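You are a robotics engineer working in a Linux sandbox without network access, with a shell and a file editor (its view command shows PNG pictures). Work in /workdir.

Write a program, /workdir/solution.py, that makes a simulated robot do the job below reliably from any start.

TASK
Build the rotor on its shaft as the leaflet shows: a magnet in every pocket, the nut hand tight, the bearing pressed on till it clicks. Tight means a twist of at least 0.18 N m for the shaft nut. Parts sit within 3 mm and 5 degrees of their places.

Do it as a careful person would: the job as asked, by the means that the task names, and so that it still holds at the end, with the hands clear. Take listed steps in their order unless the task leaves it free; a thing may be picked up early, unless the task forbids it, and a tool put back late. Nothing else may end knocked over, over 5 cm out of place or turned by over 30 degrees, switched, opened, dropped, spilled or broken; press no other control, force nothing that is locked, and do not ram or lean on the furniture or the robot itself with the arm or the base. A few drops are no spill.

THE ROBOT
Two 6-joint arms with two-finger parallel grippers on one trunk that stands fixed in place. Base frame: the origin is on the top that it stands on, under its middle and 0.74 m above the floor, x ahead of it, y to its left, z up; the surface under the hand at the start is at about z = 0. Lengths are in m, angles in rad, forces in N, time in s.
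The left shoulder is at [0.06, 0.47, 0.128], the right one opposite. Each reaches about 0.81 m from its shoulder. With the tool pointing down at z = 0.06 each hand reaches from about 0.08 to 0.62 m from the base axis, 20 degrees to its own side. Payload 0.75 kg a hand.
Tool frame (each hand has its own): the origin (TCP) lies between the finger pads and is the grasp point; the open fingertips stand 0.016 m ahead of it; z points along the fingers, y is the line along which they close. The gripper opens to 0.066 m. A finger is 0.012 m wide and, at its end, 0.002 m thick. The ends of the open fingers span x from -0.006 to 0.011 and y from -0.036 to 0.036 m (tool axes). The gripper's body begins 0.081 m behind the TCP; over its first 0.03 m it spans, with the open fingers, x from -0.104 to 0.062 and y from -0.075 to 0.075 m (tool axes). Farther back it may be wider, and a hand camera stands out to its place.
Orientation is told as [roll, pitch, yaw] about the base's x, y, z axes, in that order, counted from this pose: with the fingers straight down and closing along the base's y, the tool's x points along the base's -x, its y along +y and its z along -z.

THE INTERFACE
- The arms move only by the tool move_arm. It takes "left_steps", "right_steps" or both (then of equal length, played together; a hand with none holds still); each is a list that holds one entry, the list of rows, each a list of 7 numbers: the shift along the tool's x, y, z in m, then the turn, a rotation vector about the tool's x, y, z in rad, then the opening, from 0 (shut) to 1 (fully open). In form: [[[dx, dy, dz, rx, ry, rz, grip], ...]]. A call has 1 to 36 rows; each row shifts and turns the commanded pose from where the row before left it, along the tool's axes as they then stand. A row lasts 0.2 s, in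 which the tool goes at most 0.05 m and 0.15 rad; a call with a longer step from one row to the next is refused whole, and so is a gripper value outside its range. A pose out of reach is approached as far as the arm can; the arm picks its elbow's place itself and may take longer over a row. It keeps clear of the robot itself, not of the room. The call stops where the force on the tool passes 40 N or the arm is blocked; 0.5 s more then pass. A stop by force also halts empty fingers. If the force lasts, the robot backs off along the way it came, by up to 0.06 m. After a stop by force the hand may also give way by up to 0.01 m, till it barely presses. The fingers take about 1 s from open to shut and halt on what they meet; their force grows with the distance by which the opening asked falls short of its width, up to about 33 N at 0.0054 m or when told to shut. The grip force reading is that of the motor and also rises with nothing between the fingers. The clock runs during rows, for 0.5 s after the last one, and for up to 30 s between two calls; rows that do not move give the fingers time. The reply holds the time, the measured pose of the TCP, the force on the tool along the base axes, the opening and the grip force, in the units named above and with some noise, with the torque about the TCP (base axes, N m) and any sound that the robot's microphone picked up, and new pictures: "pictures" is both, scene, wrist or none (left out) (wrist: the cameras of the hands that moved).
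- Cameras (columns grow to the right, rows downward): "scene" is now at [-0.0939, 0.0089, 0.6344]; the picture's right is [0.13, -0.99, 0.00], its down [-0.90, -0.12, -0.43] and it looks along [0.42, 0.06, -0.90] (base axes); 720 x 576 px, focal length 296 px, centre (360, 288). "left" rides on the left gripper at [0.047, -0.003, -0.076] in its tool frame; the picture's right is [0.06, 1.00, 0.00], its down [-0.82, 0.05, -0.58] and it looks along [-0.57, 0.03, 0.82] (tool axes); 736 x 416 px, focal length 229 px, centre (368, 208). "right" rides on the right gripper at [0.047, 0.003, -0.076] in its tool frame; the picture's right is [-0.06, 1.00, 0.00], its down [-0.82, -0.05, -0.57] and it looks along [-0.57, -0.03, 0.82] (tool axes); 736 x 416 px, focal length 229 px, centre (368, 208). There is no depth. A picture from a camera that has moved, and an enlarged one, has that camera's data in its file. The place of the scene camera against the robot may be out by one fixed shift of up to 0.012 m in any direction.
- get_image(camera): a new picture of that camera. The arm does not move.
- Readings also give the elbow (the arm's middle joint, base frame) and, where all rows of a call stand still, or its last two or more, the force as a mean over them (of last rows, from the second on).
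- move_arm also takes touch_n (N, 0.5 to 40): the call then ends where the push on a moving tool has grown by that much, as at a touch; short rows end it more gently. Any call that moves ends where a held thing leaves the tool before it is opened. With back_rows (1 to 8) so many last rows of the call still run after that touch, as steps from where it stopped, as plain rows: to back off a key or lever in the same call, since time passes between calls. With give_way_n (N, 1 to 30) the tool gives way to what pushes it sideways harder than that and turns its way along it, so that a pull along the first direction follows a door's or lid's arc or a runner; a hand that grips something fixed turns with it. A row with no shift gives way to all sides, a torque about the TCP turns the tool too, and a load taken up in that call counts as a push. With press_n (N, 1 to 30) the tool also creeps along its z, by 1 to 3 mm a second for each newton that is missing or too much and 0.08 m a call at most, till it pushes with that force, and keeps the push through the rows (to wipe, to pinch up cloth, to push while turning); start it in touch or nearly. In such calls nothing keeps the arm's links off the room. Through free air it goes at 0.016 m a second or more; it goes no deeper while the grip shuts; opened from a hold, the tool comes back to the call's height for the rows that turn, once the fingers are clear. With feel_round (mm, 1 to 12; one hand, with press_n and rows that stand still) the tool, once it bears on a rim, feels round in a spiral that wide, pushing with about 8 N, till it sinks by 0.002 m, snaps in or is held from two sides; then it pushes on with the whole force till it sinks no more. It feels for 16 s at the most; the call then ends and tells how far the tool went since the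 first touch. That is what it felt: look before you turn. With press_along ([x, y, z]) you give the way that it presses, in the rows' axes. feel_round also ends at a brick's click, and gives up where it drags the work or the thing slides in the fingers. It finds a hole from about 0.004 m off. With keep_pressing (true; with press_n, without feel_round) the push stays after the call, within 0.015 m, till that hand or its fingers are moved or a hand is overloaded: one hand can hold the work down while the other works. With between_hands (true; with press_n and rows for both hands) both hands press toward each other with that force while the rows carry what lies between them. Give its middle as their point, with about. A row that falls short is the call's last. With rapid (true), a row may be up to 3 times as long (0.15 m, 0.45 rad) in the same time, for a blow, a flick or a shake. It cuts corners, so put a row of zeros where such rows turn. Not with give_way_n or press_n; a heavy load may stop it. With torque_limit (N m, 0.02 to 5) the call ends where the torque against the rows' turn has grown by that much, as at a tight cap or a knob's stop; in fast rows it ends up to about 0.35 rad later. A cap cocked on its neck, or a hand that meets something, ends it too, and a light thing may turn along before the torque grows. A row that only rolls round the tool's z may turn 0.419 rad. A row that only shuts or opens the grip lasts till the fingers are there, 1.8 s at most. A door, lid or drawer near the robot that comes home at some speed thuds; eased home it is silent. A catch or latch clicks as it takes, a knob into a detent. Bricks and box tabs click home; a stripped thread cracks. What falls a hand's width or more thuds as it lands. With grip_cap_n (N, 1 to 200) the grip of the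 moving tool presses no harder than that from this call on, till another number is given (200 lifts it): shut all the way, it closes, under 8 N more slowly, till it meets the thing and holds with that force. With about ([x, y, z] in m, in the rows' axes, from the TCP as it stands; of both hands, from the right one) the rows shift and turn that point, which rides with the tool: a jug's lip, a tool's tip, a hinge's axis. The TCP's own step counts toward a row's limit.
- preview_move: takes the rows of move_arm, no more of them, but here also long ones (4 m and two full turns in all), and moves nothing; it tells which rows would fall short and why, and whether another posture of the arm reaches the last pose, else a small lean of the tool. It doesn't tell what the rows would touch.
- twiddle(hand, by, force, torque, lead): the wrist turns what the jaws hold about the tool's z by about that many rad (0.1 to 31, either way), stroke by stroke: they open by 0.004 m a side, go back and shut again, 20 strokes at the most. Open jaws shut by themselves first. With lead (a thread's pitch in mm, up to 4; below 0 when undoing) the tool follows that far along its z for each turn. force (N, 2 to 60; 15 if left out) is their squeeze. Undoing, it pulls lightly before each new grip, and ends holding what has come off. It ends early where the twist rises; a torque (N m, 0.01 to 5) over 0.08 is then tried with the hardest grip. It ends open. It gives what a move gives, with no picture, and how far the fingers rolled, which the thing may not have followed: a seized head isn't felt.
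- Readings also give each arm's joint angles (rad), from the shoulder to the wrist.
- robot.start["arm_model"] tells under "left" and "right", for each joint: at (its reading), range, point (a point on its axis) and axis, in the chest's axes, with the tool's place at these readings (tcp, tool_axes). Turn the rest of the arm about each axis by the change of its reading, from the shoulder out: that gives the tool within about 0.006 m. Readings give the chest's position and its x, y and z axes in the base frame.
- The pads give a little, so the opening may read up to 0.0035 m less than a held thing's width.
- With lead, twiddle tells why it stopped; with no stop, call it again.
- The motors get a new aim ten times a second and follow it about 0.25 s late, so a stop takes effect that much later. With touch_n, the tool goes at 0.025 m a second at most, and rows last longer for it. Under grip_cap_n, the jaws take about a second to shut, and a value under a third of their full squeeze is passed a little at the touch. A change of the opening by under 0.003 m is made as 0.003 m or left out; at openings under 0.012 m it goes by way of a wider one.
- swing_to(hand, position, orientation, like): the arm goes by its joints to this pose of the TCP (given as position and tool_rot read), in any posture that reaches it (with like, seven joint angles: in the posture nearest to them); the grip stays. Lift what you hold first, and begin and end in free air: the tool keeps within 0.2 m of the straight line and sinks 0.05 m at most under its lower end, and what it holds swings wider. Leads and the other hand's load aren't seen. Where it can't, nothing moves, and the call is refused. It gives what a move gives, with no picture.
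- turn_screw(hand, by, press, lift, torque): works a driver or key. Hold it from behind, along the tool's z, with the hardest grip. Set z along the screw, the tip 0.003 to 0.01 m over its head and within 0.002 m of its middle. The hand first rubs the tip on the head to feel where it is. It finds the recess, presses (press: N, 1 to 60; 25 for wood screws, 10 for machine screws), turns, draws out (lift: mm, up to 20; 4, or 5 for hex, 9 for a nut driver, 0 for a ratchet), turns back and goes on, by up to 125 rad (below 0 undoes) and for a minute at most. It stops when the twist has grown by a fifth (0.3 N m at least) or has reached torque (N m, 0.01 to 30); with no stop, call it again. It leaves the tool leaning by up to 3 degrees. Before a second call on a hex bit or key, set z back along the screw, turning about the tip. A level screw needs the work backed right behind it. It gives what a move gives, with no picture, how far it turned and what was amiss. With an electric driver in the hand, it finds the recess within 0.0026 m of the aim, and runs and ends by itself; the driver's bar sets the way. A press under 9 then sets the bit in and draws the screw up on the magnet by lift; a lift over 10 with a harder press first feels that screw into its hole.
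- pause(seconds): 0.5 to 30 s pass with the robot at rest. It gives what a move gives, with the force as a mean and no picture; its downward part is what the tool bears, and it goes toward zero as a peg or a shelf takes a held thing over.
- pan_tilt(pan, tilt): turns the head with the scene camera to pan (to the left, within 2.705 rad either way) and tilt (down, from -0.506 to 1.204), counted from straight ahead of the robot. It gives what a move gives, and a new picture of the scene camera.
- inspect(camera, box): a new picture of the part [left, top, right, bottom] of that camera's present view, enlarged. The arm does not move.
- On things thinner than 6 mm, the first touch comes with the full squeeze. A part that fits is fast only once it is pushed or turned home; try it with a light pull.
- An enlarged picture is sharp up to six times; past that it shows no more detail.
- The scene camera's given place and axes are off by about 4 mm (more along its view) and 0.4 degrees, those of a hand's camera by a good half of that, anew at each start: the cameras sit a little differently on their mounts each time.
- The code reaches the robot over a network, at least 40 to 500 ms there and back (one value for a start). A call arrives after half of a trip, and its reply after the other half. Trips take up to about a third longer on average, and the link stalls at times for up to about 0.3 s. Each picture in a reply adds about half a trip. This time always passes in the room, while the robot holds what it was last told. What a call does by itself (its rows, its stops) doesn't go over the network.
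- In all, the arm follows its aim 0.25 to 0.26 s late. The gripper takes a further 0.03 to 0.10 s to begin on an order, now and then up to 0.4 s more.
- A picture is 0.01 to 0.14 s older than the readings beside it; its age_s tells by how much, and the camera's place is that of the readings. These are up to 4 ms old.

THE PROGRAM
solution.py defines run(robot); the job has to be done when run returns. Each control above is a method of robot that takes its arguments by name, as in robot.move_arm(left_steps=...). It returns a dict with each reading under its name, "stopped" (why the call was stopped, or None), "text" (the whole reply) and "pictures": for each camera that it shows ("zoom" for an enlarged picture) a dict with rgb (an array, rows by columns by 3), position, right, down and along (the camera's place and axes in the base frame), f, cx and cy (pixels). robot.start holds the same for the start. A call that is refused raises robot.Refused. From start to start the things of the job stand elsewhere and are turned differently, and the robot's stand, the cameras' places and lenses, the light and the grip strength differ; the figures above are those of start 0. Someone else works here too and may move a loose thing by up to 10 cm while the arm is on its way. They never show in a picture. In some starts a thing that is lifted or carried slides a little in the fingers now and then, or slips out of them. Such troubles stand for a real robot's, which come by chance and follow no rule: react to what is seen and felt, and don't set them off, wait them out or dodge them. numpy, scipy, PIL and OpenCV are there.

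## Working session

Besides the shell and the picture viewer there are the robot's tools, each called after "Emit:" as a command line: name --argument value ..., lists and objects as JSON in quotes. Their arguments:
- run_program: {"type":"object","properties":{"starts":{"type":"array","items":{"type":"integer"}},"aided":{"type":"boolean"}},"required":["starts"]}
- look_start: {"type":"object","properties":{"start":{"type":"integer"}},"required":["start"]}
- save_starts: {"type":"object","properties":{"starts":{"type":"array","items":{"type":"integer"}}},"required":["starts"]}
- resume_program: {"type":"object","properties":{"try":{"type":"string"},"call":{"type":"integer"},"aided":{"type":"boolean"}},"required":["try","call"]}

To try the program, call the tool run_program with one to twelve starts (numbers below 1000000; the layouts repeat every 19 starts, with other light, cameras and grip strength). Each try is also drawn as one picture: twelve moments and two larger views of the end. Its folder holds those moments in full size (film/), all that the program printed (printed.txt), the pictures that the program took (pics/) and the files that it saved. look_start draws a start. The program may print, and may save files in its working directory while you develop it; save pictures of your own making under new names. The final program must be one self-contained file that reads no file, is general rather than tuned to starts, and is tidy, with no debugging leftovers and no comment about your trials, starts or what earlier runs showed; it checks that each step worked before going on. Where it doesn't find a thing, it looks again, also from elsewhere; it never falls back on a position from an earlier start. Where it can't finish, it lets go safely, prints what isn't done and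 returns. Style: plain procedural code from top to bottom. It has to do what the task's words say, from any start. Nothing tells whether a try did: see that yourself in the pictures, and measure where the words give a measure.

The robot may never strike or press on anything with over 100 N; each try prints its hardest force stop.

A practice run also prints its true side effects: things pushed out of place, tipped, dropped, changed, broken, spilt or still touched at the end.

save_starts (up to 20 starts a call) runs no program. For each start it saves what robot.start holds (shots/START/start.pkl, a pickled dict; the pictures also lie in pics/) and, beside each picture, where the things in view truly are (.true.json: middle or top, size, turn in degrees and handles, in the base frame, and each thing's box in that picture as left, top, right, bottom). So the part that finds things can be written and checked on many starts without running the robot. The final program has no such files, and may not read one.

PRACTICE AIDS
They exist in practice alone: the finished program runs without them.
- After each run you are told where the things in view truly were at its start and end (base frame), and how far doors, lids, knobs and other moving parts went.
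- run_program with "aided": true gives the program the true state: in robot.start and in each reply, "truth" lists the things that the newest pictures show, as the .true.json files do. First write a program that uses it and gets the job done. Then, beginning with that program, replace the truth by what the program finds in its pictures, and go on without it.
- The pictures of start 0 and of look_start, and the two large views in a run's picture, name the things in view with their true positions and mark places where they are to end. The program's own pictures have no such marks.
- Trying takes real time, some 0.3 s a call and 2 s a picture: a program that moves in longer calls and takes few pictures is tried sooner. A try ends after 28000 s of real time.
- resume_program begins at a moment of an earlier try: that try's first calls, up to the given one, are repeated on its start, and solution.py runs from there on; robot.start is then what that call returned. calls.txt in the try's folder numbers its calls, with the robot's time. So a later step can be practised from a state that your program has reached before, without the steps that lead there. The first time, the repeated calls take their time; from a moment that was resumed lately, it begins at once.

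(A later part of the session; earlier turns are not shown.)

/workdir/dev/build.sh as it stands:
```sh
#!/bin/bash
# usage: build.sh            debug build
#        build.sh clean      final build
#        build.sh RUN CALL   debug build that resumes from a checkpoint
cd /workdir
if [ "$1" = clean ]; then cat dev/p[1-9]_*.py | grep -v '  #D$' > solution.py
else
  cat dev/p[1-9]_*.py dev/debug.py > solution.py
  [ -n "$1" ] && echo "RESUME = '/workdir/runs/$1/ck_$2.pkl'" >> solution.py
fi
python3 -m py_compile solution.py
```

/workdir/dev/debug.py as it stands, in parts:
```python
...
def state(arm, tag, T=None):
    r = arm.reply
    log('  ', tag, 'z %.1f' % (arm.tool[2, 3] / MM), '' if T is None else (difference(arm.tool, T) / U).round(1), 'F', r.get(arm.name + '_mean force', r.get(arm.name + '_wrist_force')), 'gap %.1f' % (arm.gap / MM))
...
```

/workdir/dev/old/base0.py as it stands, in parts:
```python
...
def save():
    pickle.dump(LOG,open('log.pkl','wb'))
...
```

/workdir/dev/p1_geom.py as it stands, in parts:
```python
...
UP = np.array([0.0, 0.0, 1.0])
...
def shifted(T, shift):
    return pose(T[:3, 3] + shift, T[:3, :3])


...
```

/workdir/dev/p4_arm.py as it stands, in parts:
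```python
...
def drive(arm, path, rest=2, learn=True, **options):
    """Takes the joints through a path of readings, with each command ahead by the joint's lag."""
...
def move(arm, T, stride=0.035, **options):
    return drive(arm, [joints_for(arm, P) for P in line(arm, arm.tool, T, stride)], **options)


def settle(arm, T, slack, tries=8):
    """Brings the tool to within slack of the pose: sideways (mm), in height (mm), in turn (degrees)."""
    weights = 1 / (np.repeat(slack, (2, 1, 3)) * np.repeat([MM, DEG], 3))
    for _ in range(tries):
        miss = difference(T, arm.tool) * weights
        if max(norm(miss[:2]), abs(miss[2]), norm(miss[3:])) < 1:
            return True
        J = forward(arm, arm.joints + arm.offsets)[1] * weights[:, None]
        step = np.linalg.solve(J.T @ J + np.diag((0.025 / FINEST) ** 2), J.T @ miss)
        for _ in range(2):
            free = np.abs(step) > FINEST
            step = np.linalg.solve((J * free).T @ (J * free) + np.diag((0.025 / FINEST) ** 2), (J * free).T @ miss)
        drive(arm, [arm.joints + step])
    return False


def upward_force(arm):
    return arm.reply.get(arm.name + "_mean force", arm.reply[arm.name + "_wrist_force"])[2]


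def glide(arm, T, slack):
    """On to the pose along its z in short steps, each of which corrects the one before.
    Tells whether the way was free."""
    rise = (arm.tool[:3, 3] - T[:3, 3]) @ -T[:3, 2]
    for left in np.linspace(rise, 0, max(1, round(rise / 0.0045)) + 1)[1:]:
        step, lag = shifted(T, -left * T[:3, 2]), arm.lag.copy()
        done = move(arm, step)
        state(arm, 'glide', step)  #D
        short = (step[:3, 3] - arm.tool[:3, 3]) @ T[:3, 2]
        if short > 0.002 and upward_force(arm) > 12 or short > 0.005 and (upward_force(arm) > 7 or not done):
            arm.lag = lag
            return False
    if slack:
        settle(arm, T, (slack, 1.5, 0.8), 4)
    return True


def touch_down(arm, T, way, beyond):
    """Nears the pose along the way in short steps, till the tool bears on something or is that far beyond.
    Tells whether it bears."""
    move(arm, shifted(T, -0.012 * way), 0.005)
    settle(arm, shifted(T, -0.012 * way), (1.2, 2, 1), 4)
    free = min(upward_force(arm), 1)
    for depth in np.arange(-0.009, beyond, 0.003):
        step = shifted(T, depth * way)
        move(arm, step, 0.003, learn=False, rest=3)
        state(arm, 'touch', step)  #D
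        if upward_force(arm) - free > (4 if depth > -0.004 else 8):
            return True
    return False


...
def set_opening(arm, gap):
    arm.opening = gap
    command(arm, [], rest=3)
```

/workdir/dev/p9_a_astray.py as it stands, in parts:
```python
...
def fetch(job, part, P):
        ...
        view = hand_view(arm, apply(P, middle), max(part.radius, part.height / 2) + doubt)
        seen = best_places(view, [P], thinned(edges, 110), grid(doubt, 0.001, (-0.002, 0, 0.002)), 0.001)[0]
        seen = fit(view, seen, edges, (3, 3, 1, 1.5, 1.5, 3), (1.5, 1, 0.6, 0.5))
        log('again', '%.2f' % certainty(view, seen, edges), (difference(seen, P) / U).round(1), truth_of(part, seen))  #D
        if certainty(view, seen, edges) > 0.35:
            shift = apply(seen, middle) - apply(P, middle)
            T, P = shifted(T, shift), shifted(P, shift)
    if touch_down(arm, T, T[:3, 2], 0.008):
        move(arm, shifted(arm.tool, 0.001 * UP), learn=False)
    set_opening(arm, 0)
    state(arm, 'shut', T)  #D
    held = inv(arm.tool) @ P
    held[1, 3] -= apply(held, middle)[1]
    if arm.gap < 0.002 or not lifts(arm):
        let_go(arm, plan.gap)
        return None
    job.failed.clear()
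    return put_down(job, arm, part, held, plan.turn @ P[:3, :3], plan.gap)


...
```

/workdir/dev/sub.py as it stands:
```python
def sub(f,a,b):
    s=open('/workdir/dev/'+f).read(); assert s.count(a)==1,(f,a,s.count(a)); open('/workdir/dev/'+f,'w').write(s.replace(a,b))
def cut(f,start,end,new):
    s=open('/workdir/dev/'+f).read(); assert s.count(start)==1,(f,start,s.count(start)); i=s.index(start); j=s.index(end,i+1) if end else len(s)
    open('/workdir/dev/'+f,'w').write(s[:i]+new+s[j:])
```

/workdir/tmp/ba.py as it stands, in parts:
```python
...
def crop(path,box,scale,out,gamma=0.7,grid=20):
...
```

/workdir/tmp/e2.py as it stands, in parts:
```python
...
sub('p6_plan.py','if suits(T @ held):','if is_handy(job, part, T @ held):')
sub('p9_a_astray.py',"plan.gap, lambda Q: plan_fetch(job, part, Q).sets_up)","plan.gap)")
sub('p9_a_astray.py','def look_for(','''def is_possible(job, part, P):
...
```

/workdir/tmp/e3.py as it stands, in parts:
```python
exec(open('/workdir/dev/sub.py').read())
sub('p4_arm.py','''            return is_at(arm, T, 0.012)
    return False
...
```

View /workdir/tmp/m.png

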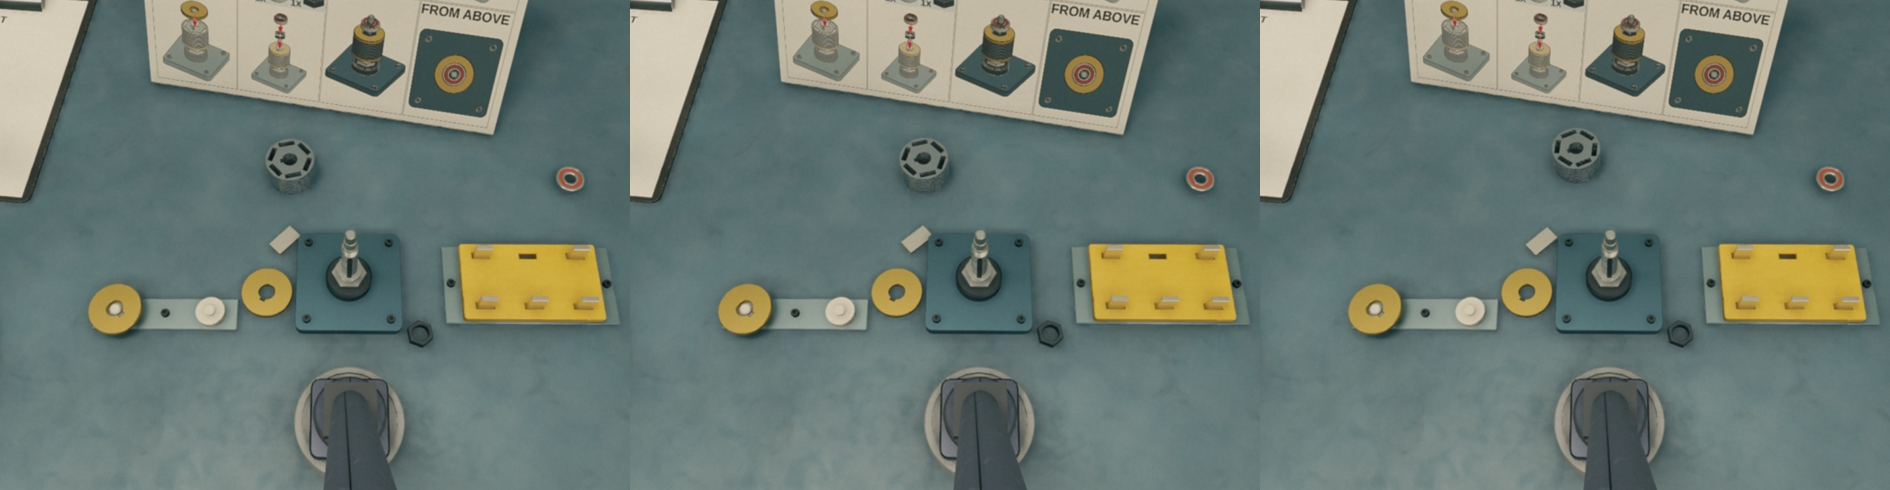

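```bash
cd /workdir; cat dev/p2_models.py
```

```text
# ---------------------------------------------------------------- outlines of the parts (sizes in mm)
# An outline has a row for each sample of an edge: its point, its tangent, the side from which it
# is seen, and the colour that grows outward across it (zero where any contrast will do).

ANY = np.zeros(3)
DARK = np.array([0.58, 0.58, 0.58])
YELLOW = np.array([-0.6, -0.2, 0.8])
RED = np.array([-0.8, 0.6, 0.2])


def level_edge(points, tangents, z, seen, colour):
    count = len(points)
    tangents = np.c_[tangents, np.zeros(count)]
    outward = np.cross(tangents, UP)
    side = {"top": np.tile(UP, (count, 1)), "near": outward, "far": -outward}[seen]
    return np.c_[points * MM, np.full(count, z * MM), tangents, side, np.tile(colour, (count, 1))]


def ring(radius, z, count, seen="top", colour=ANY, at=(0, 0), arc=(0, 360)):
    a = (arc[0] + (np.arange(count) + 0.5) / count * (arc[1] - arc[0])) * DEG
    return level_edge(radius * np.c_[np.cos(a), np.sin(a)] + at, np.c_[-np.sin(a), np.cos(a)], z, seen, colour)


def chain(corners, z, step, seen="top", colour=ANY):
    """Straight level edges from corner to corner, counterclockwise."""
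    edges = []
    for a, b in zip(np.array(corners[:-1], float), np.array(corners[1:], float)):
        along = np.linspace(0, 1, max(2, round(norm(b - a) / step)) + 2)[1:-1, None]
        edges.append(level_edge(a + along * (b - a), np.tile(unit(b - a), (len(along), 1)), z, seen, colour))
    return np.vstack(edges)


def rectangle(hx, hy, z, step, seen="top", colour=ANY, at=(0, 0)):
    return chain(np.array([(hx, -hy), (hx, hy), (-hx, hy), (-hx, -hy), (hx, -hy)]) + at, z, step, seen, colour)


def hexagon(radius, z, step, seen="top", colour=ANY):
    a = np.arange(7) * 60 * DEG
    return chain(radius * np.c_[np.cos(a), np.sin(a)], z, step, seen, colour)


def segment(a, b, count, side, colour=ANY):
    a, b = np.array(a) * MM, np.array(b) * MM
    along = np.linspace(0, 1, count + 2)[1:-1, None]
    return np.c_[a + along * (b - a), np.tile(np.r_[unit(b - a), side, colour], (count, 1))]


def placed(T, edges):
    R = T[:3, :3]
    return np.c_[apply(T, edges[:, :3]), edges[:, 3:6] @ R.T, edges[:, 6:9] @ R.T, edges[:, 9:]]


def repeated(edges, count):
    return np.vstack([placed(pose(axes=rz(2 * np.pi * k / count)), edges) for k in range(count)])


def box_edges(half, step):
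    """The edges of a standing box, each of them once for either of its faces."""
    edges, axes = [], np.diag(half)
    for (face, across, along), side, end in product(permutations(axes), (1, -1), (1, -1)):
        middle = side * face + end * across + axes[2]
        edges.append(segment(middle - along, middle + along, round(2 * norm(along) / step), side * unit(face)))
    return np.vstack(edges)


def cylinder(radius, z0, z1, corners=24):
    """Corner points of a solid."""
    return np.vstack([ring(radius, z, corners, arc=(-180 / corners, 360 - 180 / corners))[:, :3] for z in (z0, z1)])


def cuboid(xs, ys, zs):
    return np.stack(np.meshgrid(xs, ys, zs), -1).reshape(-1, 3) * MM


# The key and all keyways point along their part's x.
STAND_BASE = np.vstack([
    rectangle(54.4, 54.4, 11.7, 9, "far"), rectangle(55, 55, 0, 9, "near"),
    repeated(np.vstack([ring(4.35, 15.2, 14, "far", DARK, (43, 43)), ring(4.35, 12, 14, "near", DARK, (43, 43))]), 4),
    ring(23.9, 12, 36, "near", DARK), ring(23.9, 23.6, 36, "far", DARK)])
STAND_TIP = np.vstack([ring(5.02, 120.5, 24), ring(3.9, 122.1, 16, "near"), ring(6.04, 109.3, 20, "near")])
STAND = np.vstack([STAND_BASE, ring(13, 43.2, 24), STAND_TIP])
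STAND_SOLIDS = [(23.5, 12, 24), (17, 26, 33), (13, 34, 43), (9, 44, 98), (6.5, 99, 109), (5.5, 110, 122)]

TRAY = np.vstack([rectangle(42, 72, 13, 9, "far", YELLOW), rectangle(42, 72, 3, 9, "near", YELLOW)])
TRAY_PLATE = cuboid((-44, 44), (-90, 90), (0, 3))
PEG_FOOT = cuboid((-28, 28), (-16, 16), (0, 3))
TRAY_SLOTS = [pose((x * MM, y * MM, 4 * MM)) for y in (50, 0, -50) for x in (-28, 28)]

DISC_RIM = np.vstack([ring(27, 5.4, 60, "far", YELLOW), ring(27, 0.6, 60, "near", YELLOW)])
DISC_NOTCH = [(8, -2.9), (10.95, -2.9), (10.95, 2.9), (8, 2.9)]
DISC_HOLE = np.vstack([edges for z, seen in ((5.45, "near"), (0.26, "far"))
                       for edges in (chain(DISC_NOTCH, z, 0.5, seen, -YELLOW), ring(8.33, z, 30, seen, -YELLOW, arc=(25, 335)))])
DISC_KEYWAY = np.vstack([DISC_HOLE[DISC_HOLE[:, 0] > 8 * MM], chain([(8.3, -2.95), (11.3, -2.95), (11.3, 2.95), (8.3, 2.95)], 5.6, 0.7)])

STACK_POCKETS = placed(pose(axes=rz(30 * DEG)), repeated(rectangle(2.73, 8.76, 32, 2.2, "top", DARK, (20.74, 0)), 6))
STACK_KEYWAY = chain([(8, -2.62), (10.75, -2.62), (10.75, 2.62), (8, 2.62)], 32, 0.9, "top", DARK)
STACK = np.vstack([ring(27, 32, 48), ring(27, 0, 36, "near"), STACK_POCKETS, ring(8.18, 32, 20, "top", DARK, arc=(25, 335))])

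NUT = np.vstack([hexagon(13.86, 8.25, 1.6, "far", DARK), hexagon(13.86, 0.75, 1.6, "near", DARK), ring(8.25, 8.25, 30)])
NUT_TOP = hexagon(13, 9, 1.6, "near", DARK)
NUT_CROWN = np.vstack([hexagon(13.86, 8.25, 1.6, "far", DARK), NUT_TOP])

BEARING = np.vstack([ring(16, 9.2, 36, "far"), ring(12.93, 10, 48, "top", RED), ring(9.17, 10, 36, "top", -RED)])

MAGNET_END = rectangle(2.5, 8.5, 31.5, 1)
MAGNET_HEAD = np.vstack([
    MAGNET_END, repeated(segment((2, -8, 32), (2, 8, 32), 14, (1, 0, 0)), 2),
    *(repeated(segment((2.1, y, 13), (2.1, y, 31.5), 10, (1, 0, 0)), 2) for y in (8.5, -8.5))])
MAGNET_BOX = placed(pose(0.25 * MM * UP), box_edges((2.25, 8.25, 15.75), 1.2))
MAGNET_FACES = repeated(np.vstack([
    *(segment((2.5, y, 0), (2.5, y, 32), 14, (1, 0, 0)) for y in np.linspace(-6.8, 6.8, 7)), segment((0, 8.5, 0), (0, 8.5, 32), 28, (0, 1, 0)),
    segment((0, 0, 32), (0, 8, 32), 7, UP), segment((0, 0, 0), (0, 8, 0), 7, -UP)]), 2)
POCKETS = [pose(axes=rz((30 + 60 * k) * DEG)) @ pose((20.74 * MM, 0, 0)) for k in range(6)]


def finger_edges(gap):
    """The fingertips' outline as the hand's camera sees it, in the tool's frame."""
    edges = []
    for side in (1, -1):
        y = side * gap / 2 / MM
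        corners = [(14.53, y + side * 14.6, -13.7), (8.48, y + side * 1.25, 16.3), (8.48, y, 16.3), (-1.42, y, 16.3), (-8.17, y, -23.7)]
        for k in (0, 2, 3):
            a, b = corners[k:k + 2][::side]
            edges.append(segment(a, b, 14, (0, 0, -1), DARK))
    return np.vstack(edges)


def finger_solids(gap):
    """Corner points of each finger, in the tool's frame."""
    sections = [((-1.7, 8.7), 2, 16.5), ((-8.5, 15), 15.5, -14), ((-20, 27), 27, -50), ((-24, 26), 27, -68)]
    return [np.vstack([cuboid(xs, side * (gap / 2 / MM + np.array([0, thick])), [z]) for xs, thick, z in sections])
            for side in (1, -1)]


def kind(name, outline, period, solid, width=0, tips=0, pad=3.5, detail=np.zeros((0, 12))):
    """period: the turn after which the outline repeats (degrees, 0 if round). width: across the grip.
    tips: the fingertips' height over the underside. pad: the part's place along the tool's x.
    detail: more edges, for a close look."""
    return SimpleNamespace(name=name, outline=outline, period=period, solid=solid, radius=norm(solid[:, :2]).max(),
                           height=solid[:, 2].max(), width=width * MM, tips=tips * MM, pad=pad * MM, detail=detail)


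A_STAND = kind("stand", STAND_BASE, 90, cuboid((-55, 55), (-55, 55), (0, 12)))
A_TRAY = kind("tray", TRAY, 180, cuboid((-42, 42), (-72, 72), (0, 13.5)))
A_DISC = kind("disc", DISC_RIM, 0, cylinder(27, 0, 6), 54, 0, detail=DISC_HOLE)
A_STACK = kind("stack", STACK, 60, cylinder(27, 0, 32), 54, 12, detail=STACK_KEYWAY)
A_MAGNET = kind("magnet", MAGNET_HEAD, 180, cuboid((-2.5, 2.5), (-8.5, 8.5), (0, 32)), 17, 14)
A_NUT = kind("nut", NUT, 60, cylinder(13.86, 0, 9, 6), 24, 1.5, pad=0, detail=NUT_TOP)
A_BEARING = kind("bearing", BEARING, 0, cylinder(16, 0, 10), 32, 1.5)
LOOSE = (A_DISC, A_STACK, A_MAGNET, A_NUT, A_BEARING)
ANY_WAY = {  # outlines that hold however the part lies, and whatever it lies on
    "disc": np.vstack([DISC_RIM, DISC_HOLE[norm(DISC_HOLE[:, :2]) < 8.4 * MM]]) * np.repeat((1, 0), (9, 3)),
    "stack": np.vstack([ring(27, 32, 48), ring(27, 31.8, 48, "near"), ring(27, 0, 48, "near"), ring(8.18, 32, 20)]),
    "magnet": MAGNET_BOX,
    "nut": np.vstack([NUT, NUT_TOP]) * np.repeat((1, 0), (9, 3)),
    "bearing": np.vstack([BEARING, ring(16, 0.8, 36, "near")])}
KEYWAYS = {"disc": DISC_KEYWAY, "stack": STACK_KEYWAY}

# Heights over the table.
PEG = 14 * MM
COLLAR = 43.7 * MM
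STACK_FOOT = COLLAR + A_DISC.height
STACK_TOP = STACK_FOOT + A_STACK.height
NUT_SEAT = STACK_TOP + A_DISC.height
THREAD_START = 97 * MM
BEARING_SEAT = 98.5 * MM
BEARING_CATCH = 100.3 * MM  # where the bearing rests before it is pressed
SHAFT_TIP = 122 * MM
PITCH = 1.5 * MM
```

```bash
cd /workdir; python3 - <<'E'
from PIL import Image
ims=[Image.open('runs/036_start75/film/07_578s.png').crop((200,80,440,260)).resize((800,600),Image.LANCZOS), Image.open('start0/pics/000_scene.png').crop((380,40,720,295)).resize((800,600),Image.LANCZOS)]
W=Image.new('RGB',(1600,600))
for i,im in enumerate(ims): W.paste(im,(800*i,0))
W.save('tmp/m.png')
E
```

```text
(no output)
```

View /workdir/tmp/m.png

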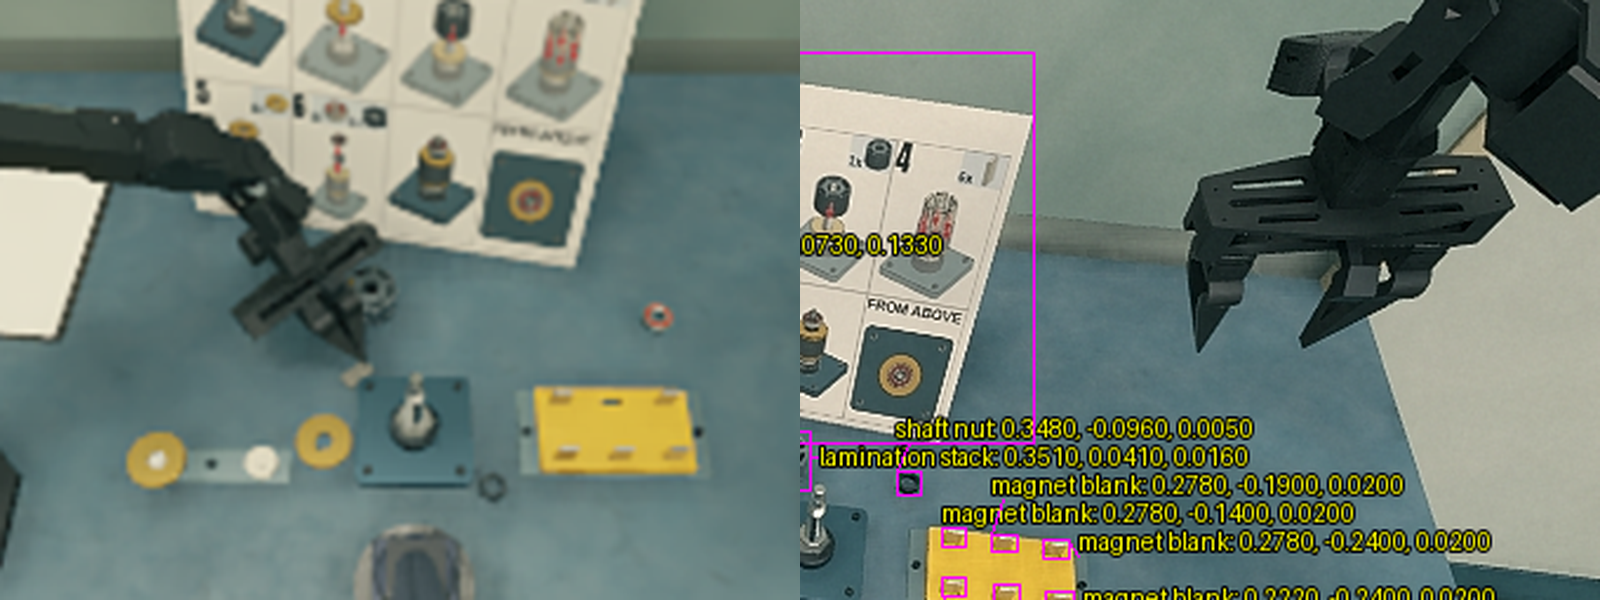

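```bash
cd /workdir; python3 - <<'E'
exec(open('/workdir/dev/sub.py').read())
sub('p4_arm.py','''        drive(arm, [arm.joints + step])
    return False
''','''        if not drive(arm, [arm.joints + step]):
            break
    return False
''')
sub('p4_arm.py','''    move(arm, shifted(T, -0.012 * way), 0.005)
    settle(arm, shifted(T, -0.012 * way), (1.2, 2, 1), 4)
    free = min(upward_force(arm), 1)
    for depth in np.arange(-0.009, beyond, 0.003):
        step = shifted(T, depth * way)
        move(arm, step, 0.003, learn=False, rest=3)
        state(arm, 'touch', step)  #D
        if upward_force(arm) - free > (4 if depth > -0.004 else 8):
            return True
    return False
''','''    if move(arm, shifted(T, -0.012 * way), 0.005):
        settle(arm, shifted(T, -0.012 * way), (1.2, 2, 1), 4)
    free = min(upward_force(arm), 1)
    for depth in np.arange(-0.009, beyond, 0.003):
        if arm.reply["stopped"]:
            return True
        step = shifted(T, depth * way)
        move(arm, step, 0.003, learn=False, rest=3)
        state(arm, 'touch', step)  #D
        if upward_force(arm) - free > (4 if depth > -0.004 else 8):
            return True
    return False
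''')
sub('p4_arm.py','''        if short > 0.002 and upward_force(arm) > 12 or short > 0.005 and (upward_force(arm) > 7 or not done):
''','''        if arm.reply["stopped"] or short > 0.002 and upward_force(arm) > 12 or short > 0.005 and (upward_force(arm) > 7 or not done):
''')
sub('p9_a_astray.py','''        move(arm, shifted(arm.tool, 0.001 * UP), learn=False)
    set_opening(arm, 0)
''','''        move(arm, shifted(arm.tool, 0.001 * UP), learn=False)
    if arm.tool[2, 3] > T[2, 3] + 0.008:
        arm.barred.append(T)
    set_opening(arm, 0)
''')
E
grep -h 'stopped' runs/03[2-4]_*/log.txt | sed 's/.*>> //' | cut -c1-110 | sed 's/row [0-9]*/row N/; s/at [0-9]* N/at X N/' | sort | uniq -c | sort -rn | head; dev/build.sh
```

```text
      7 move_arm ['heard: thud', 'stopped in row N (right hand): the held thing left the tool; the commanded pose is n
      6 move_arm ['stopped in row N (right hand): the torque grew by the amount asked; the commanded pose is now the 
      6 move_arm ['stopped in row N (right hand): the held thing left the tool; the commanded pose is now the measured
      5 move_arm ['stopped in row N (left hand): the torque grew by the amount asked; the commanded pose is now the m
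      3 move_arm ['stopped in row N (left hand): the held thing left the tool; the commanded pose is now the measured 
      2 move_arm ['heard: thud', 'stopped in row N (left hand): the held thing left the tool; the commanded pose is no
      1 move_arm ['stopped in row N (left hand): the force on the tool passed its limit at X N (the readings are from
      1 move_arm ['heard: thud', 'stopped in row N (left hand): the held thing left the tool; the commanded pose is n
```

Emit:
run_program --starts '[84,85,86,87,88,89,90,91,92,93,94,95]' --aided true

```text
start 84: the program ran to its end; ended at 988 s after 596 calls; force stops 0; side effects: none; picture: runs/037_start84/film.png
truly, at the start (base frame, m): lamination stack middle [0.316, 0.062, 0.016], turned 76.0 degrees; brass end disc middle [0.165, 0.092, 0.017], turned -120.0 degrees; brass end disc middle [0.165, 0.188, 0.017], turned -40.0 degrees; magnet blank middle [0.172, -0.19, 0.02], turned -90.0 degrees; magnet blank middle [0.172, -0.24, 0.02], turned -90.0 degrees; magnet blank middle [0.172, -0.29, 0.02], turned -90.0 degrees; magnet blank middle [0.228, -0.19, 0.02], turned -90.0 degrees; magnet blank middle [0.228, -0.24, 0.02], turned -90.0 degrees; magnet blank middle [0.228, -0.29, 0.02], turned -90.0 degrees; shaft nut middle [0.282, -0.114, 0.005], turned -85.0 degrees; rotor bearing middle [0.28, -0.017, 0.005], turned 103.0 degrees; clipboard middle [0.465, 0.41, 0.009], turned -95.0 degrees; rotor leaflet middle [0.477, -0.124, 0.133], turned -88.0 degrees
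truly, at the end (base frame, m): lamination stack middle [0.2, -0.05, 0.066], turned -92.0 degrees; brass end disc middle [0.2, -0.05, 0.085], turned -93.0 degrees; brass end disc middle [0.2, -0.05, 0.047], turned -90.0 degrees; rotor bearing middle [0.2, -0.05, 0.104], turned -28.0 degrees; clipboard middle [0.465, 0.41, 0.009], turned -95.0 degrees; rotor leaflet middle [0.477, -0.124, 0.133], turned -88.0 degrees

start 85: the program ran to its end; ended at 1155 s after 589 calls; force stops 0; side effects: none; picture: runs/037_start85/film.png
truly, at the start (base frame, m): lamination stack middle [0.207, 0.169, 0.016], turned 51.0 degrees; brass end disc middle [0.115, 0.092, 0.017], turned -120.0 degrees; brass end disc middle [0.115, 0.188, 0.017], turned -40.0 degrees; magnet blank middle [0.122, -0.19, 0.02], turned -90.0 degrees; magnet blank middle [0.122, -0.24, 0.02], turned -90.0 degrees; magnet blank middle [0.122, -0.29, 0.02], turned -90.0 degrees; magnet blank middle [0.178, -0.19, 0.02], turned -90.0 degrees; magnet blank middle [0.178, -0.24, 0.02], turned -90.0 degrees; magnet blank middle [0.178, -0.29, 0.02], turned -90.0 degrees; shaft nut middle [0.259, -0.305, 0.005], turned -159.0 degrees; rotor bearing middle [0.217, 0.019, 0.005], turned 178.0 degrees; rotor leaflet middle [0.412, -0.137, 0.133], turned -83.0 degrees
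truly, at the end (base frame, m): lamination stack middle [0.15, -0.05, 0.066], turned -89.0 degrees; brass end disc middle [0.15, -0.05, 0.047], turned -89.0 degrees; brass end disc middle [0.15, -0.05, 0.085], turned -87.0 degrees; rotor bearing middle [0.15, -0.05, 0.104], turned 88.0 degrees; clipboard middle [0.415, 0.41, 0.009], turned -95.0 degrees; rotor leaflet middle [0.412, -0.137, 0.133], turned -83.0 degrees

start 86: the program ran to its end; ended at 1024 s after 583 calls; force stops 0; side effects: none; picture: runs/037_start86/film.png
truly, at the start (base frame, m): lamination stack middle [0.217, 0.071, 0.016], turned -43.0 degrees; brass end disc middle [0.115, 0.092, 0.017], turned -120.0 degrees; brass end disc middle [0.115, 0.188, 0.017], turned -40.0 degrees; magnet blank middle [0.122, -0.19, 0.02], turned -90.0 degrees; magnet blank middle [0.122, -0.24, 0.02], turned -90.0 degrees; magnet blank middle [0.122, -0.29, 0.02], turned -90.0 degrees; magnet blank middle [0.178, -0.19, 0.02], turned -90.0 degrees; magnet blank middle [0.178, -0.24, 0.02], turned -90.0 degrees; magnet blank middle [0.178, -0.29, 0.02], turned -90.0 degrees; shaft nut middle [0.232, -0.106, 0.005], turned 83.0 degrees; rotor bearing middle [0.063, -0.128, 0.005], turned 157.0 degrees; clipboard middle [0.415, 0.41, 0.009], turned -95.0 degrees
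truly, at the end (base frame, m): lamination stack middle [0.15, -0.05, 0.066], turned -91.0 degrees; brass end disc middle [0.15, -0.05, 0.085], turned -91.0 degrees; brass end disc middle [0.15, -0.05, 0.047], turned -93.0 degrees; rotor bearing middle [0.15, -0.05, 0.104], turned -155.0 degrees; clipboard middle [0.415, 0.41, 0.009], turned -95.0 degrees

start 87: the program ran to its end; ended at 1223 s after 587 calls; force stops 0; side effects: none; picture: runs/037_start87/film.png
truly, at the start (base frame, m): lamination stack middle [0.322, 0.173, 0.016], turned 25.0 degrees; brass end disc middle [0.213, 0.141, 0.017], turned -123.0 degrees; brass end disc middle [0.215, 0.238, 0.017], turned -40.0 degrees; magnet blank middle [0.222, -0.14, 0.02], turned -90.0 degrees; magnet blank middle [0.222, -0.19, 0.02], turned -90.0 degrees; magnet blank middle [0.222, -0.24, 0.02], turned -90.0 degrees; magnet blank middle [0.278, -0.14, 0.02], turned -90.0 degrees; magnet blank middle [0.278, -0.19, 0.02], turned -90.0 degrees; magnet blank middle [0.278, -0.24, 0.02], turned -90.0 degrees; shaft nut middle [0.412, -0.149, 0.005], turned 109.0 degrees; rotor bearing middle [0.058, -0.182, 0.005], turned 168.0 degrees; rotor leaflet middle [0.558, 0.004, 0.133], turned -89.0 degrees
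truly, at the end (base frame, m): lamination stack middle [0.25, 0.0, 0.066], turned -91.0 degrees; brass end disc middle [0.25, 0.0, 0.085], turned -90.0 degrees; brass end disc middle [0.25, 0.0, 0.047], turned -90.0 degrees; rotor bearing middle [0.25, 0.0, 0.104], turned 28.0 degrees; clipboard middle [0.515, 0.46, 0.009], turned -95.0 degrees

start 88: the program ran to its end; ended at 1122 s after 611 calls; force stops 0; side effects: none; picture: runs/037_start88/film.png
truly, at the start (base frame, m): lamination stack middle [0.173, 0.155, 0.016], turned -168.0 degrees; brass end disc middle [0.065, 0.142, 0.017], turned -120.0 degrees; brass end disc middle [0.065, 0.24, 0.017], turned -39.0 degrees; magnet blank middle [0.072, -0.14, 0.02], turned -90.0 degrees; magnet blank middle [0.072, -0.19, 0.02], turned -90.0 degrees; magnet blank middle [0.072, -0.24, 0.02], turned -90.0 degrees; magnet blank middle [0.128, -0.14, 0.02], turned -90.0 degrees; magnet blank middle [0.128, -0.19, 0.02], turned -90.0 degrees; magnet blank middle [0.128, -0.24, 0.02], turned -90.0 degrees; shaft nut middle [0.002, 0.114, 0.005], turned 83.0 degrees; rotor bearing middle [0.241, -0.244, 0.005], turned -166.0 degrees; clipboard middle [0.365, 0.46, 0.009], turned -95.0 degrees; rotor leaflet middle [0.381, 0.015, 0.133], turned -86.0 degrees
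truly, at the end (base frame, m): lamination stack middle [0.1, 0.0, 0.066], turned -91.0 degrees; brass end disc middle [0.1, 0.0, 0.085], turned -92.0 degrees; brass end disc middle [0.1, 0.0, 0.047], turned -90.0 degrees; rotor bearing middle [0.1, 0.0, 0.104], turned 104.0 degrees; clipboard middle [0.365, 0.46, 0.009], turned -95.0 degrees

start 89: the program ran to its end; ended at 1424 s after 688 calls; force stops 0; side effects: none; picture: runs/037_start89/film.png
truly, at the start (base frame, m): lamination stack middle [0.206, 0.055, 0.016], turned 51.0 degrees; brass end disc middle [0.065, 0.092, 0.017], turned -120.0 degrees; brass end disc middle [0.065, 0.188, 0.017], turned -40.0 degrees; magnet blank middle [0.072, -0.19, 0.02], turned -90.0 degrees; magnet blank middle [0.072, -0.24, 0.02], turned -90.0 degrees; magnet blank middle [0.072, -0.29, 0.02], turned -90.0 degrees; magnet blank middle [0.128, -0.19, 0.02], turned -90.0 degrees; magnet blank middle [0.128, -0.24, 0.02], turned -90.0 degrees; magnet blank middle [0.128, -0.29, 0.02], turned -90.0 degrees; shaft nut middle [0.211, -0.283, 0.005], turned -143.0 degrees; rotor bearing middle [0.228, -0.351, 0.005], turned -149.0 degrees; clipboard middle [0.365, 0.41, 0.009], turned -95.0 degrees
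truly, at the end (base frame, m): lamination stack middle [0.1, -0.05, 0.066], turned -91.0 degrees; brass end disc middle [0.1, -0.05, 0.085], turned -91.0 degrees; rotor bearing middle [0.1, -0.05, 0.104], turned 132.0 degrees; clipboard middle [0.365, 0.41, 0.009], turned -95.0 degrees

start 90: the program ran to its end; ended at 932 s after 550 calls; force stops 0; side effects: none; picture: runs/037_start90/film.png
truly, at the start (base frame, m): lamination stack middle [0.274, 0.128, 0.016], turned -19.0 degrees; brass end disc middle [0.165, 0.092, 0.017], turned -120.0 degrees; brass end disc middle [0.165, 0.188, 0.017], turned -40.0 degrees; magnet blank middle [0.172, -0.19, 0.02], turned -90.0 degrees; magnet blank middle [0.172, -0.24, 0.02], turned -90.0 degrees; magnet blank middle [0.172, -0.29, 0.02], turned -90.0 degrees; magnet blank middle [0.228, -0.19, 0.02], turned -90.0 degrees; magnet blank middle [0.228, -0.24, 0.02], turned -90.0 degrees; magnet blank middle [0.228, -0.29, 0.02], turned -90.0 degrees; shaft nut middle [0.14, 0.022, 0.005], turned -144.0 degrees; rotor bearing middle [0.335, -0.379, 0.005], turned -127.0 degrees; clipboard middle [0.465, 0.41, 0.009], turned -95.0 degrees; rotor leaflet middle [0.452, -0.073, 0.133], turned -95.0 degrees
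truly, at the end (base frame, m): lamination stack middle [0.2, -0.05, 0.066], turned -90.0 degrees; brass end disc middle [0.2, -0.05, 0.085], turned -91.0 degrees; rotor bearing middle [0.2, -0.05, 0.104], turned 92.0 degrees; clipboard middle [0.465, 0.41, 0.009], turned -95.0 degrees; rotor leaflet middle [0.452, -0.073, 0.133], turned -95.0 degrees

start 91: the program ran to its end; ended at 1207 s after 705 calls; force stops 0; side effects: none; picture: runs/037_start91/film.png
truly, at the start (base frame, m): lamination stack middle [0.357, 0.018, 0.016], turned 147.0 degrees; brass end disc middle [0.215, 0.142, 0.017], turned -120.0 degrees; brass end disc middle [0.215, 0.238, 0.017], turned -40.0 degrees; magnet blank middle [0.222, -0.14, 0.02], turned -90.0 degrees; magnet blank middle [0.222, -0.19, 0.02], turned -90.0 degrees; magnet blank middle [0.222, -0.24, 0.02], turned -90.0 degrees; magnet blank middle [0.278, -0.14, 0.02], turned -90.0 degrees; magnet blank middle [0.278, -0.19, 0.02], turned -90.0 degrees; magnet blank middle [0.278, -0.24, 0.02], turned -90.0 degrees; shaft nut middle [0.368, -0.286, 0.005], turned 49.0 degrees; rotor bearing middle [0.119, -0.108, 0.005], turned 40.0 degrees; clipboard middle [0.515, 0.46, 0.009], turned -95.0 degrees; rotor leaflet middle [0.535, 0.067, 0.133], turned -95.0 degrees
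truly, at the end (base frame, m): lamination stack middle [0.25, 0.0, 0.066], turned -88.0 degrees; brass end disc middle [0.25, 0.0, 0.047], turned -89.0 degrees; brass end disc middle [0.25, 0.0, 0.085], turned -91.0 degrees; rotor bearing middle [0.25, 0.0, 0.104], turned -80.0 degrees; clipboard middle [0.515, 0.46, 0.009], turned -95.0 degrees

start 92: the program ran to its end; ended at 968 s after 560 calls; force stops 0; side effects: none; picture: runs/037_start92/film.png
truly, at the start (base frame, m): lamination stack middle [0.018, 0.264, 0.016], turned 97.0 degrees; brass end disc middle [0.114, 0.144, 0.017], turned -116.0 degrees; brass end disc middle [0.115, 0.238, 0.017], turned -40.0 degrees; magnet blank middle [0.122, -0.14, 0.02], turned -90.0 degrees; magnet blank middle [0.122, -0.19, 0.02], turned -90.0 degrees; magnet blank middle [0.122, -0.24, 0.02], turned -90.0 degrees; magnet blank middle [0.178, -0.14, 0.02], turned -90.0 degrees; magnet blank middle [0.178, -0.19, 0.02], turned -90.0 degrees; magnet blank middle [0.178, -0.24, 0.02], turned -90.0 degrees; shaft nut middle [0.206, 0.067, 0.005], turned 176.0 degrees; rotor bearing middle [0.247, -0.266, 0.005], turned 11.0 degrees; rotor leaflet middle [0.458, 0.041, 0.133], turned -103.0 degrees
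truly, at the end (base frame, m): lamination stack middle [0.15, 0.0, 0.066], turned -92.0 degrees; brass end disc middle [0.15, 0.0, 0.085], turned -93.0 degrees; brass end disc middle [0.15, 0.0, 0.047], turned -89.0 degrees; rotor bearing middle [0.15, 0.0, 0.104], turned -169.0 degrees; clipboard middle [0.415, 0.46, 0.009], turned -95.0 degrees

start 93: the program ran to its end; ended at 955 s after 601 calls; force stops 0; side effects: none; picture: runs/037_start93/film.png
truly, at the start (base frame, m): lamination stack middle [0.283, 0.265, 0.016], turned 147.0 degrees; brass end disc middle [0.165, 0.142, 0.017], turned -120.0 degrees; brass end disc middle [0.165, 0.238, 0.017], turned -40.0 degrees; magnet blank middle [0.172, -0.14, 0.02], turned -90.0 degrees; magnet blank middle [0.172, -0.19, 0.02], turned -90.0 degrees; magnet blank middle [0.172, -0.24, 0.02], turned -90.0 degrees; magnet blank middle [0.228, -0.14, 0.02], turned -90.0 degrees; magnet blank middle [0.228, -0.19, 0.02], turned -90.0 degrees; magnet blank middle [0.228, -0.24, 0.02], turned -90.0 degrees; shaft nut middle [0.272, 0.032, 0.005], turned 125.0 degrees; rotor bearing middle [0.019, -0.109, 0.005], turned -141.0 degrees; rotor leaflet middle [0.449, -0.125, 0.133], turned -97.0 degrees
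truly, at the end (base frame, m): lamination stack middle [0.2, 0.0, 0.066], turned -92.0 degrees; brass end disc middle [0.2, 0.0, 0.085], turned -91.0 degrees; brass end disc middle [0.2, 0.0, 0.047], turned -91.0 degrees; shaft nut middle [0.2, 0.0, 0.092], turned -31.0 degrees; rotor bearing middle [0.2, 0.0, 0.104], turned -121.0 degrees; clipboard middle [0.465, 0.46, 0.009], turned -95.0 degrees; rotor leaflet middle [0.449, -0.125, 0.133], turned -97.0 degrees

start 94: the program ran to its end; ended at 2749 s after 1510 calls; force stops 0; side effects: none; picture: runs/037_start94/film.png
truly, at the start (base frame, m): lamination stack middle [0.262, 0.049, 0.016], turned 82.0 degrees; brass end disc middle [0.117, 0.142, 0.017], turned -106.0 degrees; brass end disc middle [0.115, 0.238, 0.017], turned -40.0 degrees; magnet blank middle [0.122, -0.14, 0.02], turned -90.0 degrees; magnet blank middle [0.122, -0.19, 0.02], turned -90.0 degrees; magnet blank middle [0.122, -0.24, 0.02], turned -90.0 degrees; magnet blank middle [0.178, -0.14, 0.02], turned -90.0 degrees; magnet blank middle [0.178, -0.19, 0.02], turned -90.0 degrees; magnet blank middle [0.178, -0.24, 0.02], turned -90.0 degrees; shaft nut middle [-0.024, -0.243, 0.005], turned -52.0 degrees; rotor bearing middle [0.277, -0.251, 0.005], turned 83.0 degrees; clipboard middle [0.415, 0.46, 0.009], turned -95.0 degrees; rotor leaflet middle [0.472, 0.019, 0.133], turned -100.0 degrees
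truly, at the end (base frame, m): lamination stack middle [0.15, 0.0, 0.066], turned -90.0 degrees; brass end disc middle [0.116, 0.141, 0.017], turned -105.0 degrees; magnet blank middle [0.122, -0.24, 0.02], turned -90.0 degrees; magnet blank middle [0.099, 0.074, 0.003], turned -83.0 degrees; magnet blank middle [0.178, -0.24, 0.02], turned -90.0 degrees; shaft nut middle [-0.024, -0.243, 0.005], turned -52.0 degrees; rotor bearing middle [0.277, -0.251, 0.005], turned 83.0 degrees; clipboard middle [0.415, 0.46, 0.009], turned -95.0 degrees
Not done: magnet 5, magnet 6, second disc, nut, tightening the nut, bearing, pressing the bearing - the magnet is not to be seen where a hand can get it

start 95: the program ran to its end; ended at 1645 s after 818 calls; force stops 0; side effects: none; picture: runs/037_start95/film.png
truly, at the start (base frame, m): lamination stack middle [0.351, 0.041, 0.016], turned 68.0 degrees; brass end disc middle [0.215, 0.142, 0.017], turned -120.0 degrees; brass end disc middle [0.215, 0.238, 0.017], turned -40.0 degrees; magnet blank middle [0.222, -0.14, 0.02], turned -90.0 degrees; magnet blank middle [0.222, -0.19, 0.02], turned -90.0 degrees; magnet blank middle [0.222, -0.24, 0.02], turned -90.0 degrees; magnet blank middle [0.278, -0.14, 0.02], turned -90.0 degrees; magnet blank middle [0.278, -0.19, 0.02], turned -90.0 degrees; magnet blank middle [0.278, -0.24, 0.02], turned -90.0 degrees; shaft nut middle [0.348, -0.096, 0.005], turned 174.0 degrees; rotor bearing middle [0.109, -0.245, 0.005], turned -10.0 degrees; clipboard middle [0.515, 0.46, 0.009], turned -95.0 degrees; rotor leaflet middle [0.521, 0.073, 0.133], turned -95.0 degrees
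truly, at the end (base frame, m): lamination stack middle [0.25, 0.0, 0.066], turned -88.0 degrees; brass end disc middle [0.25, 0.0, 0.085], turned -88.0 degrees; brass end disc middle [0.25, 0.0, 0.047], turned -90.0 degrees; shaft nut middle [0.25, 0.0, 0.092], turned -16.0 degrees; rotor bearing middle [0.25, 0.0, 0.104], turned -75.0 degrees; clipboard middle [0.515, 0.46, 0.009], turned -95.0 degrees
```

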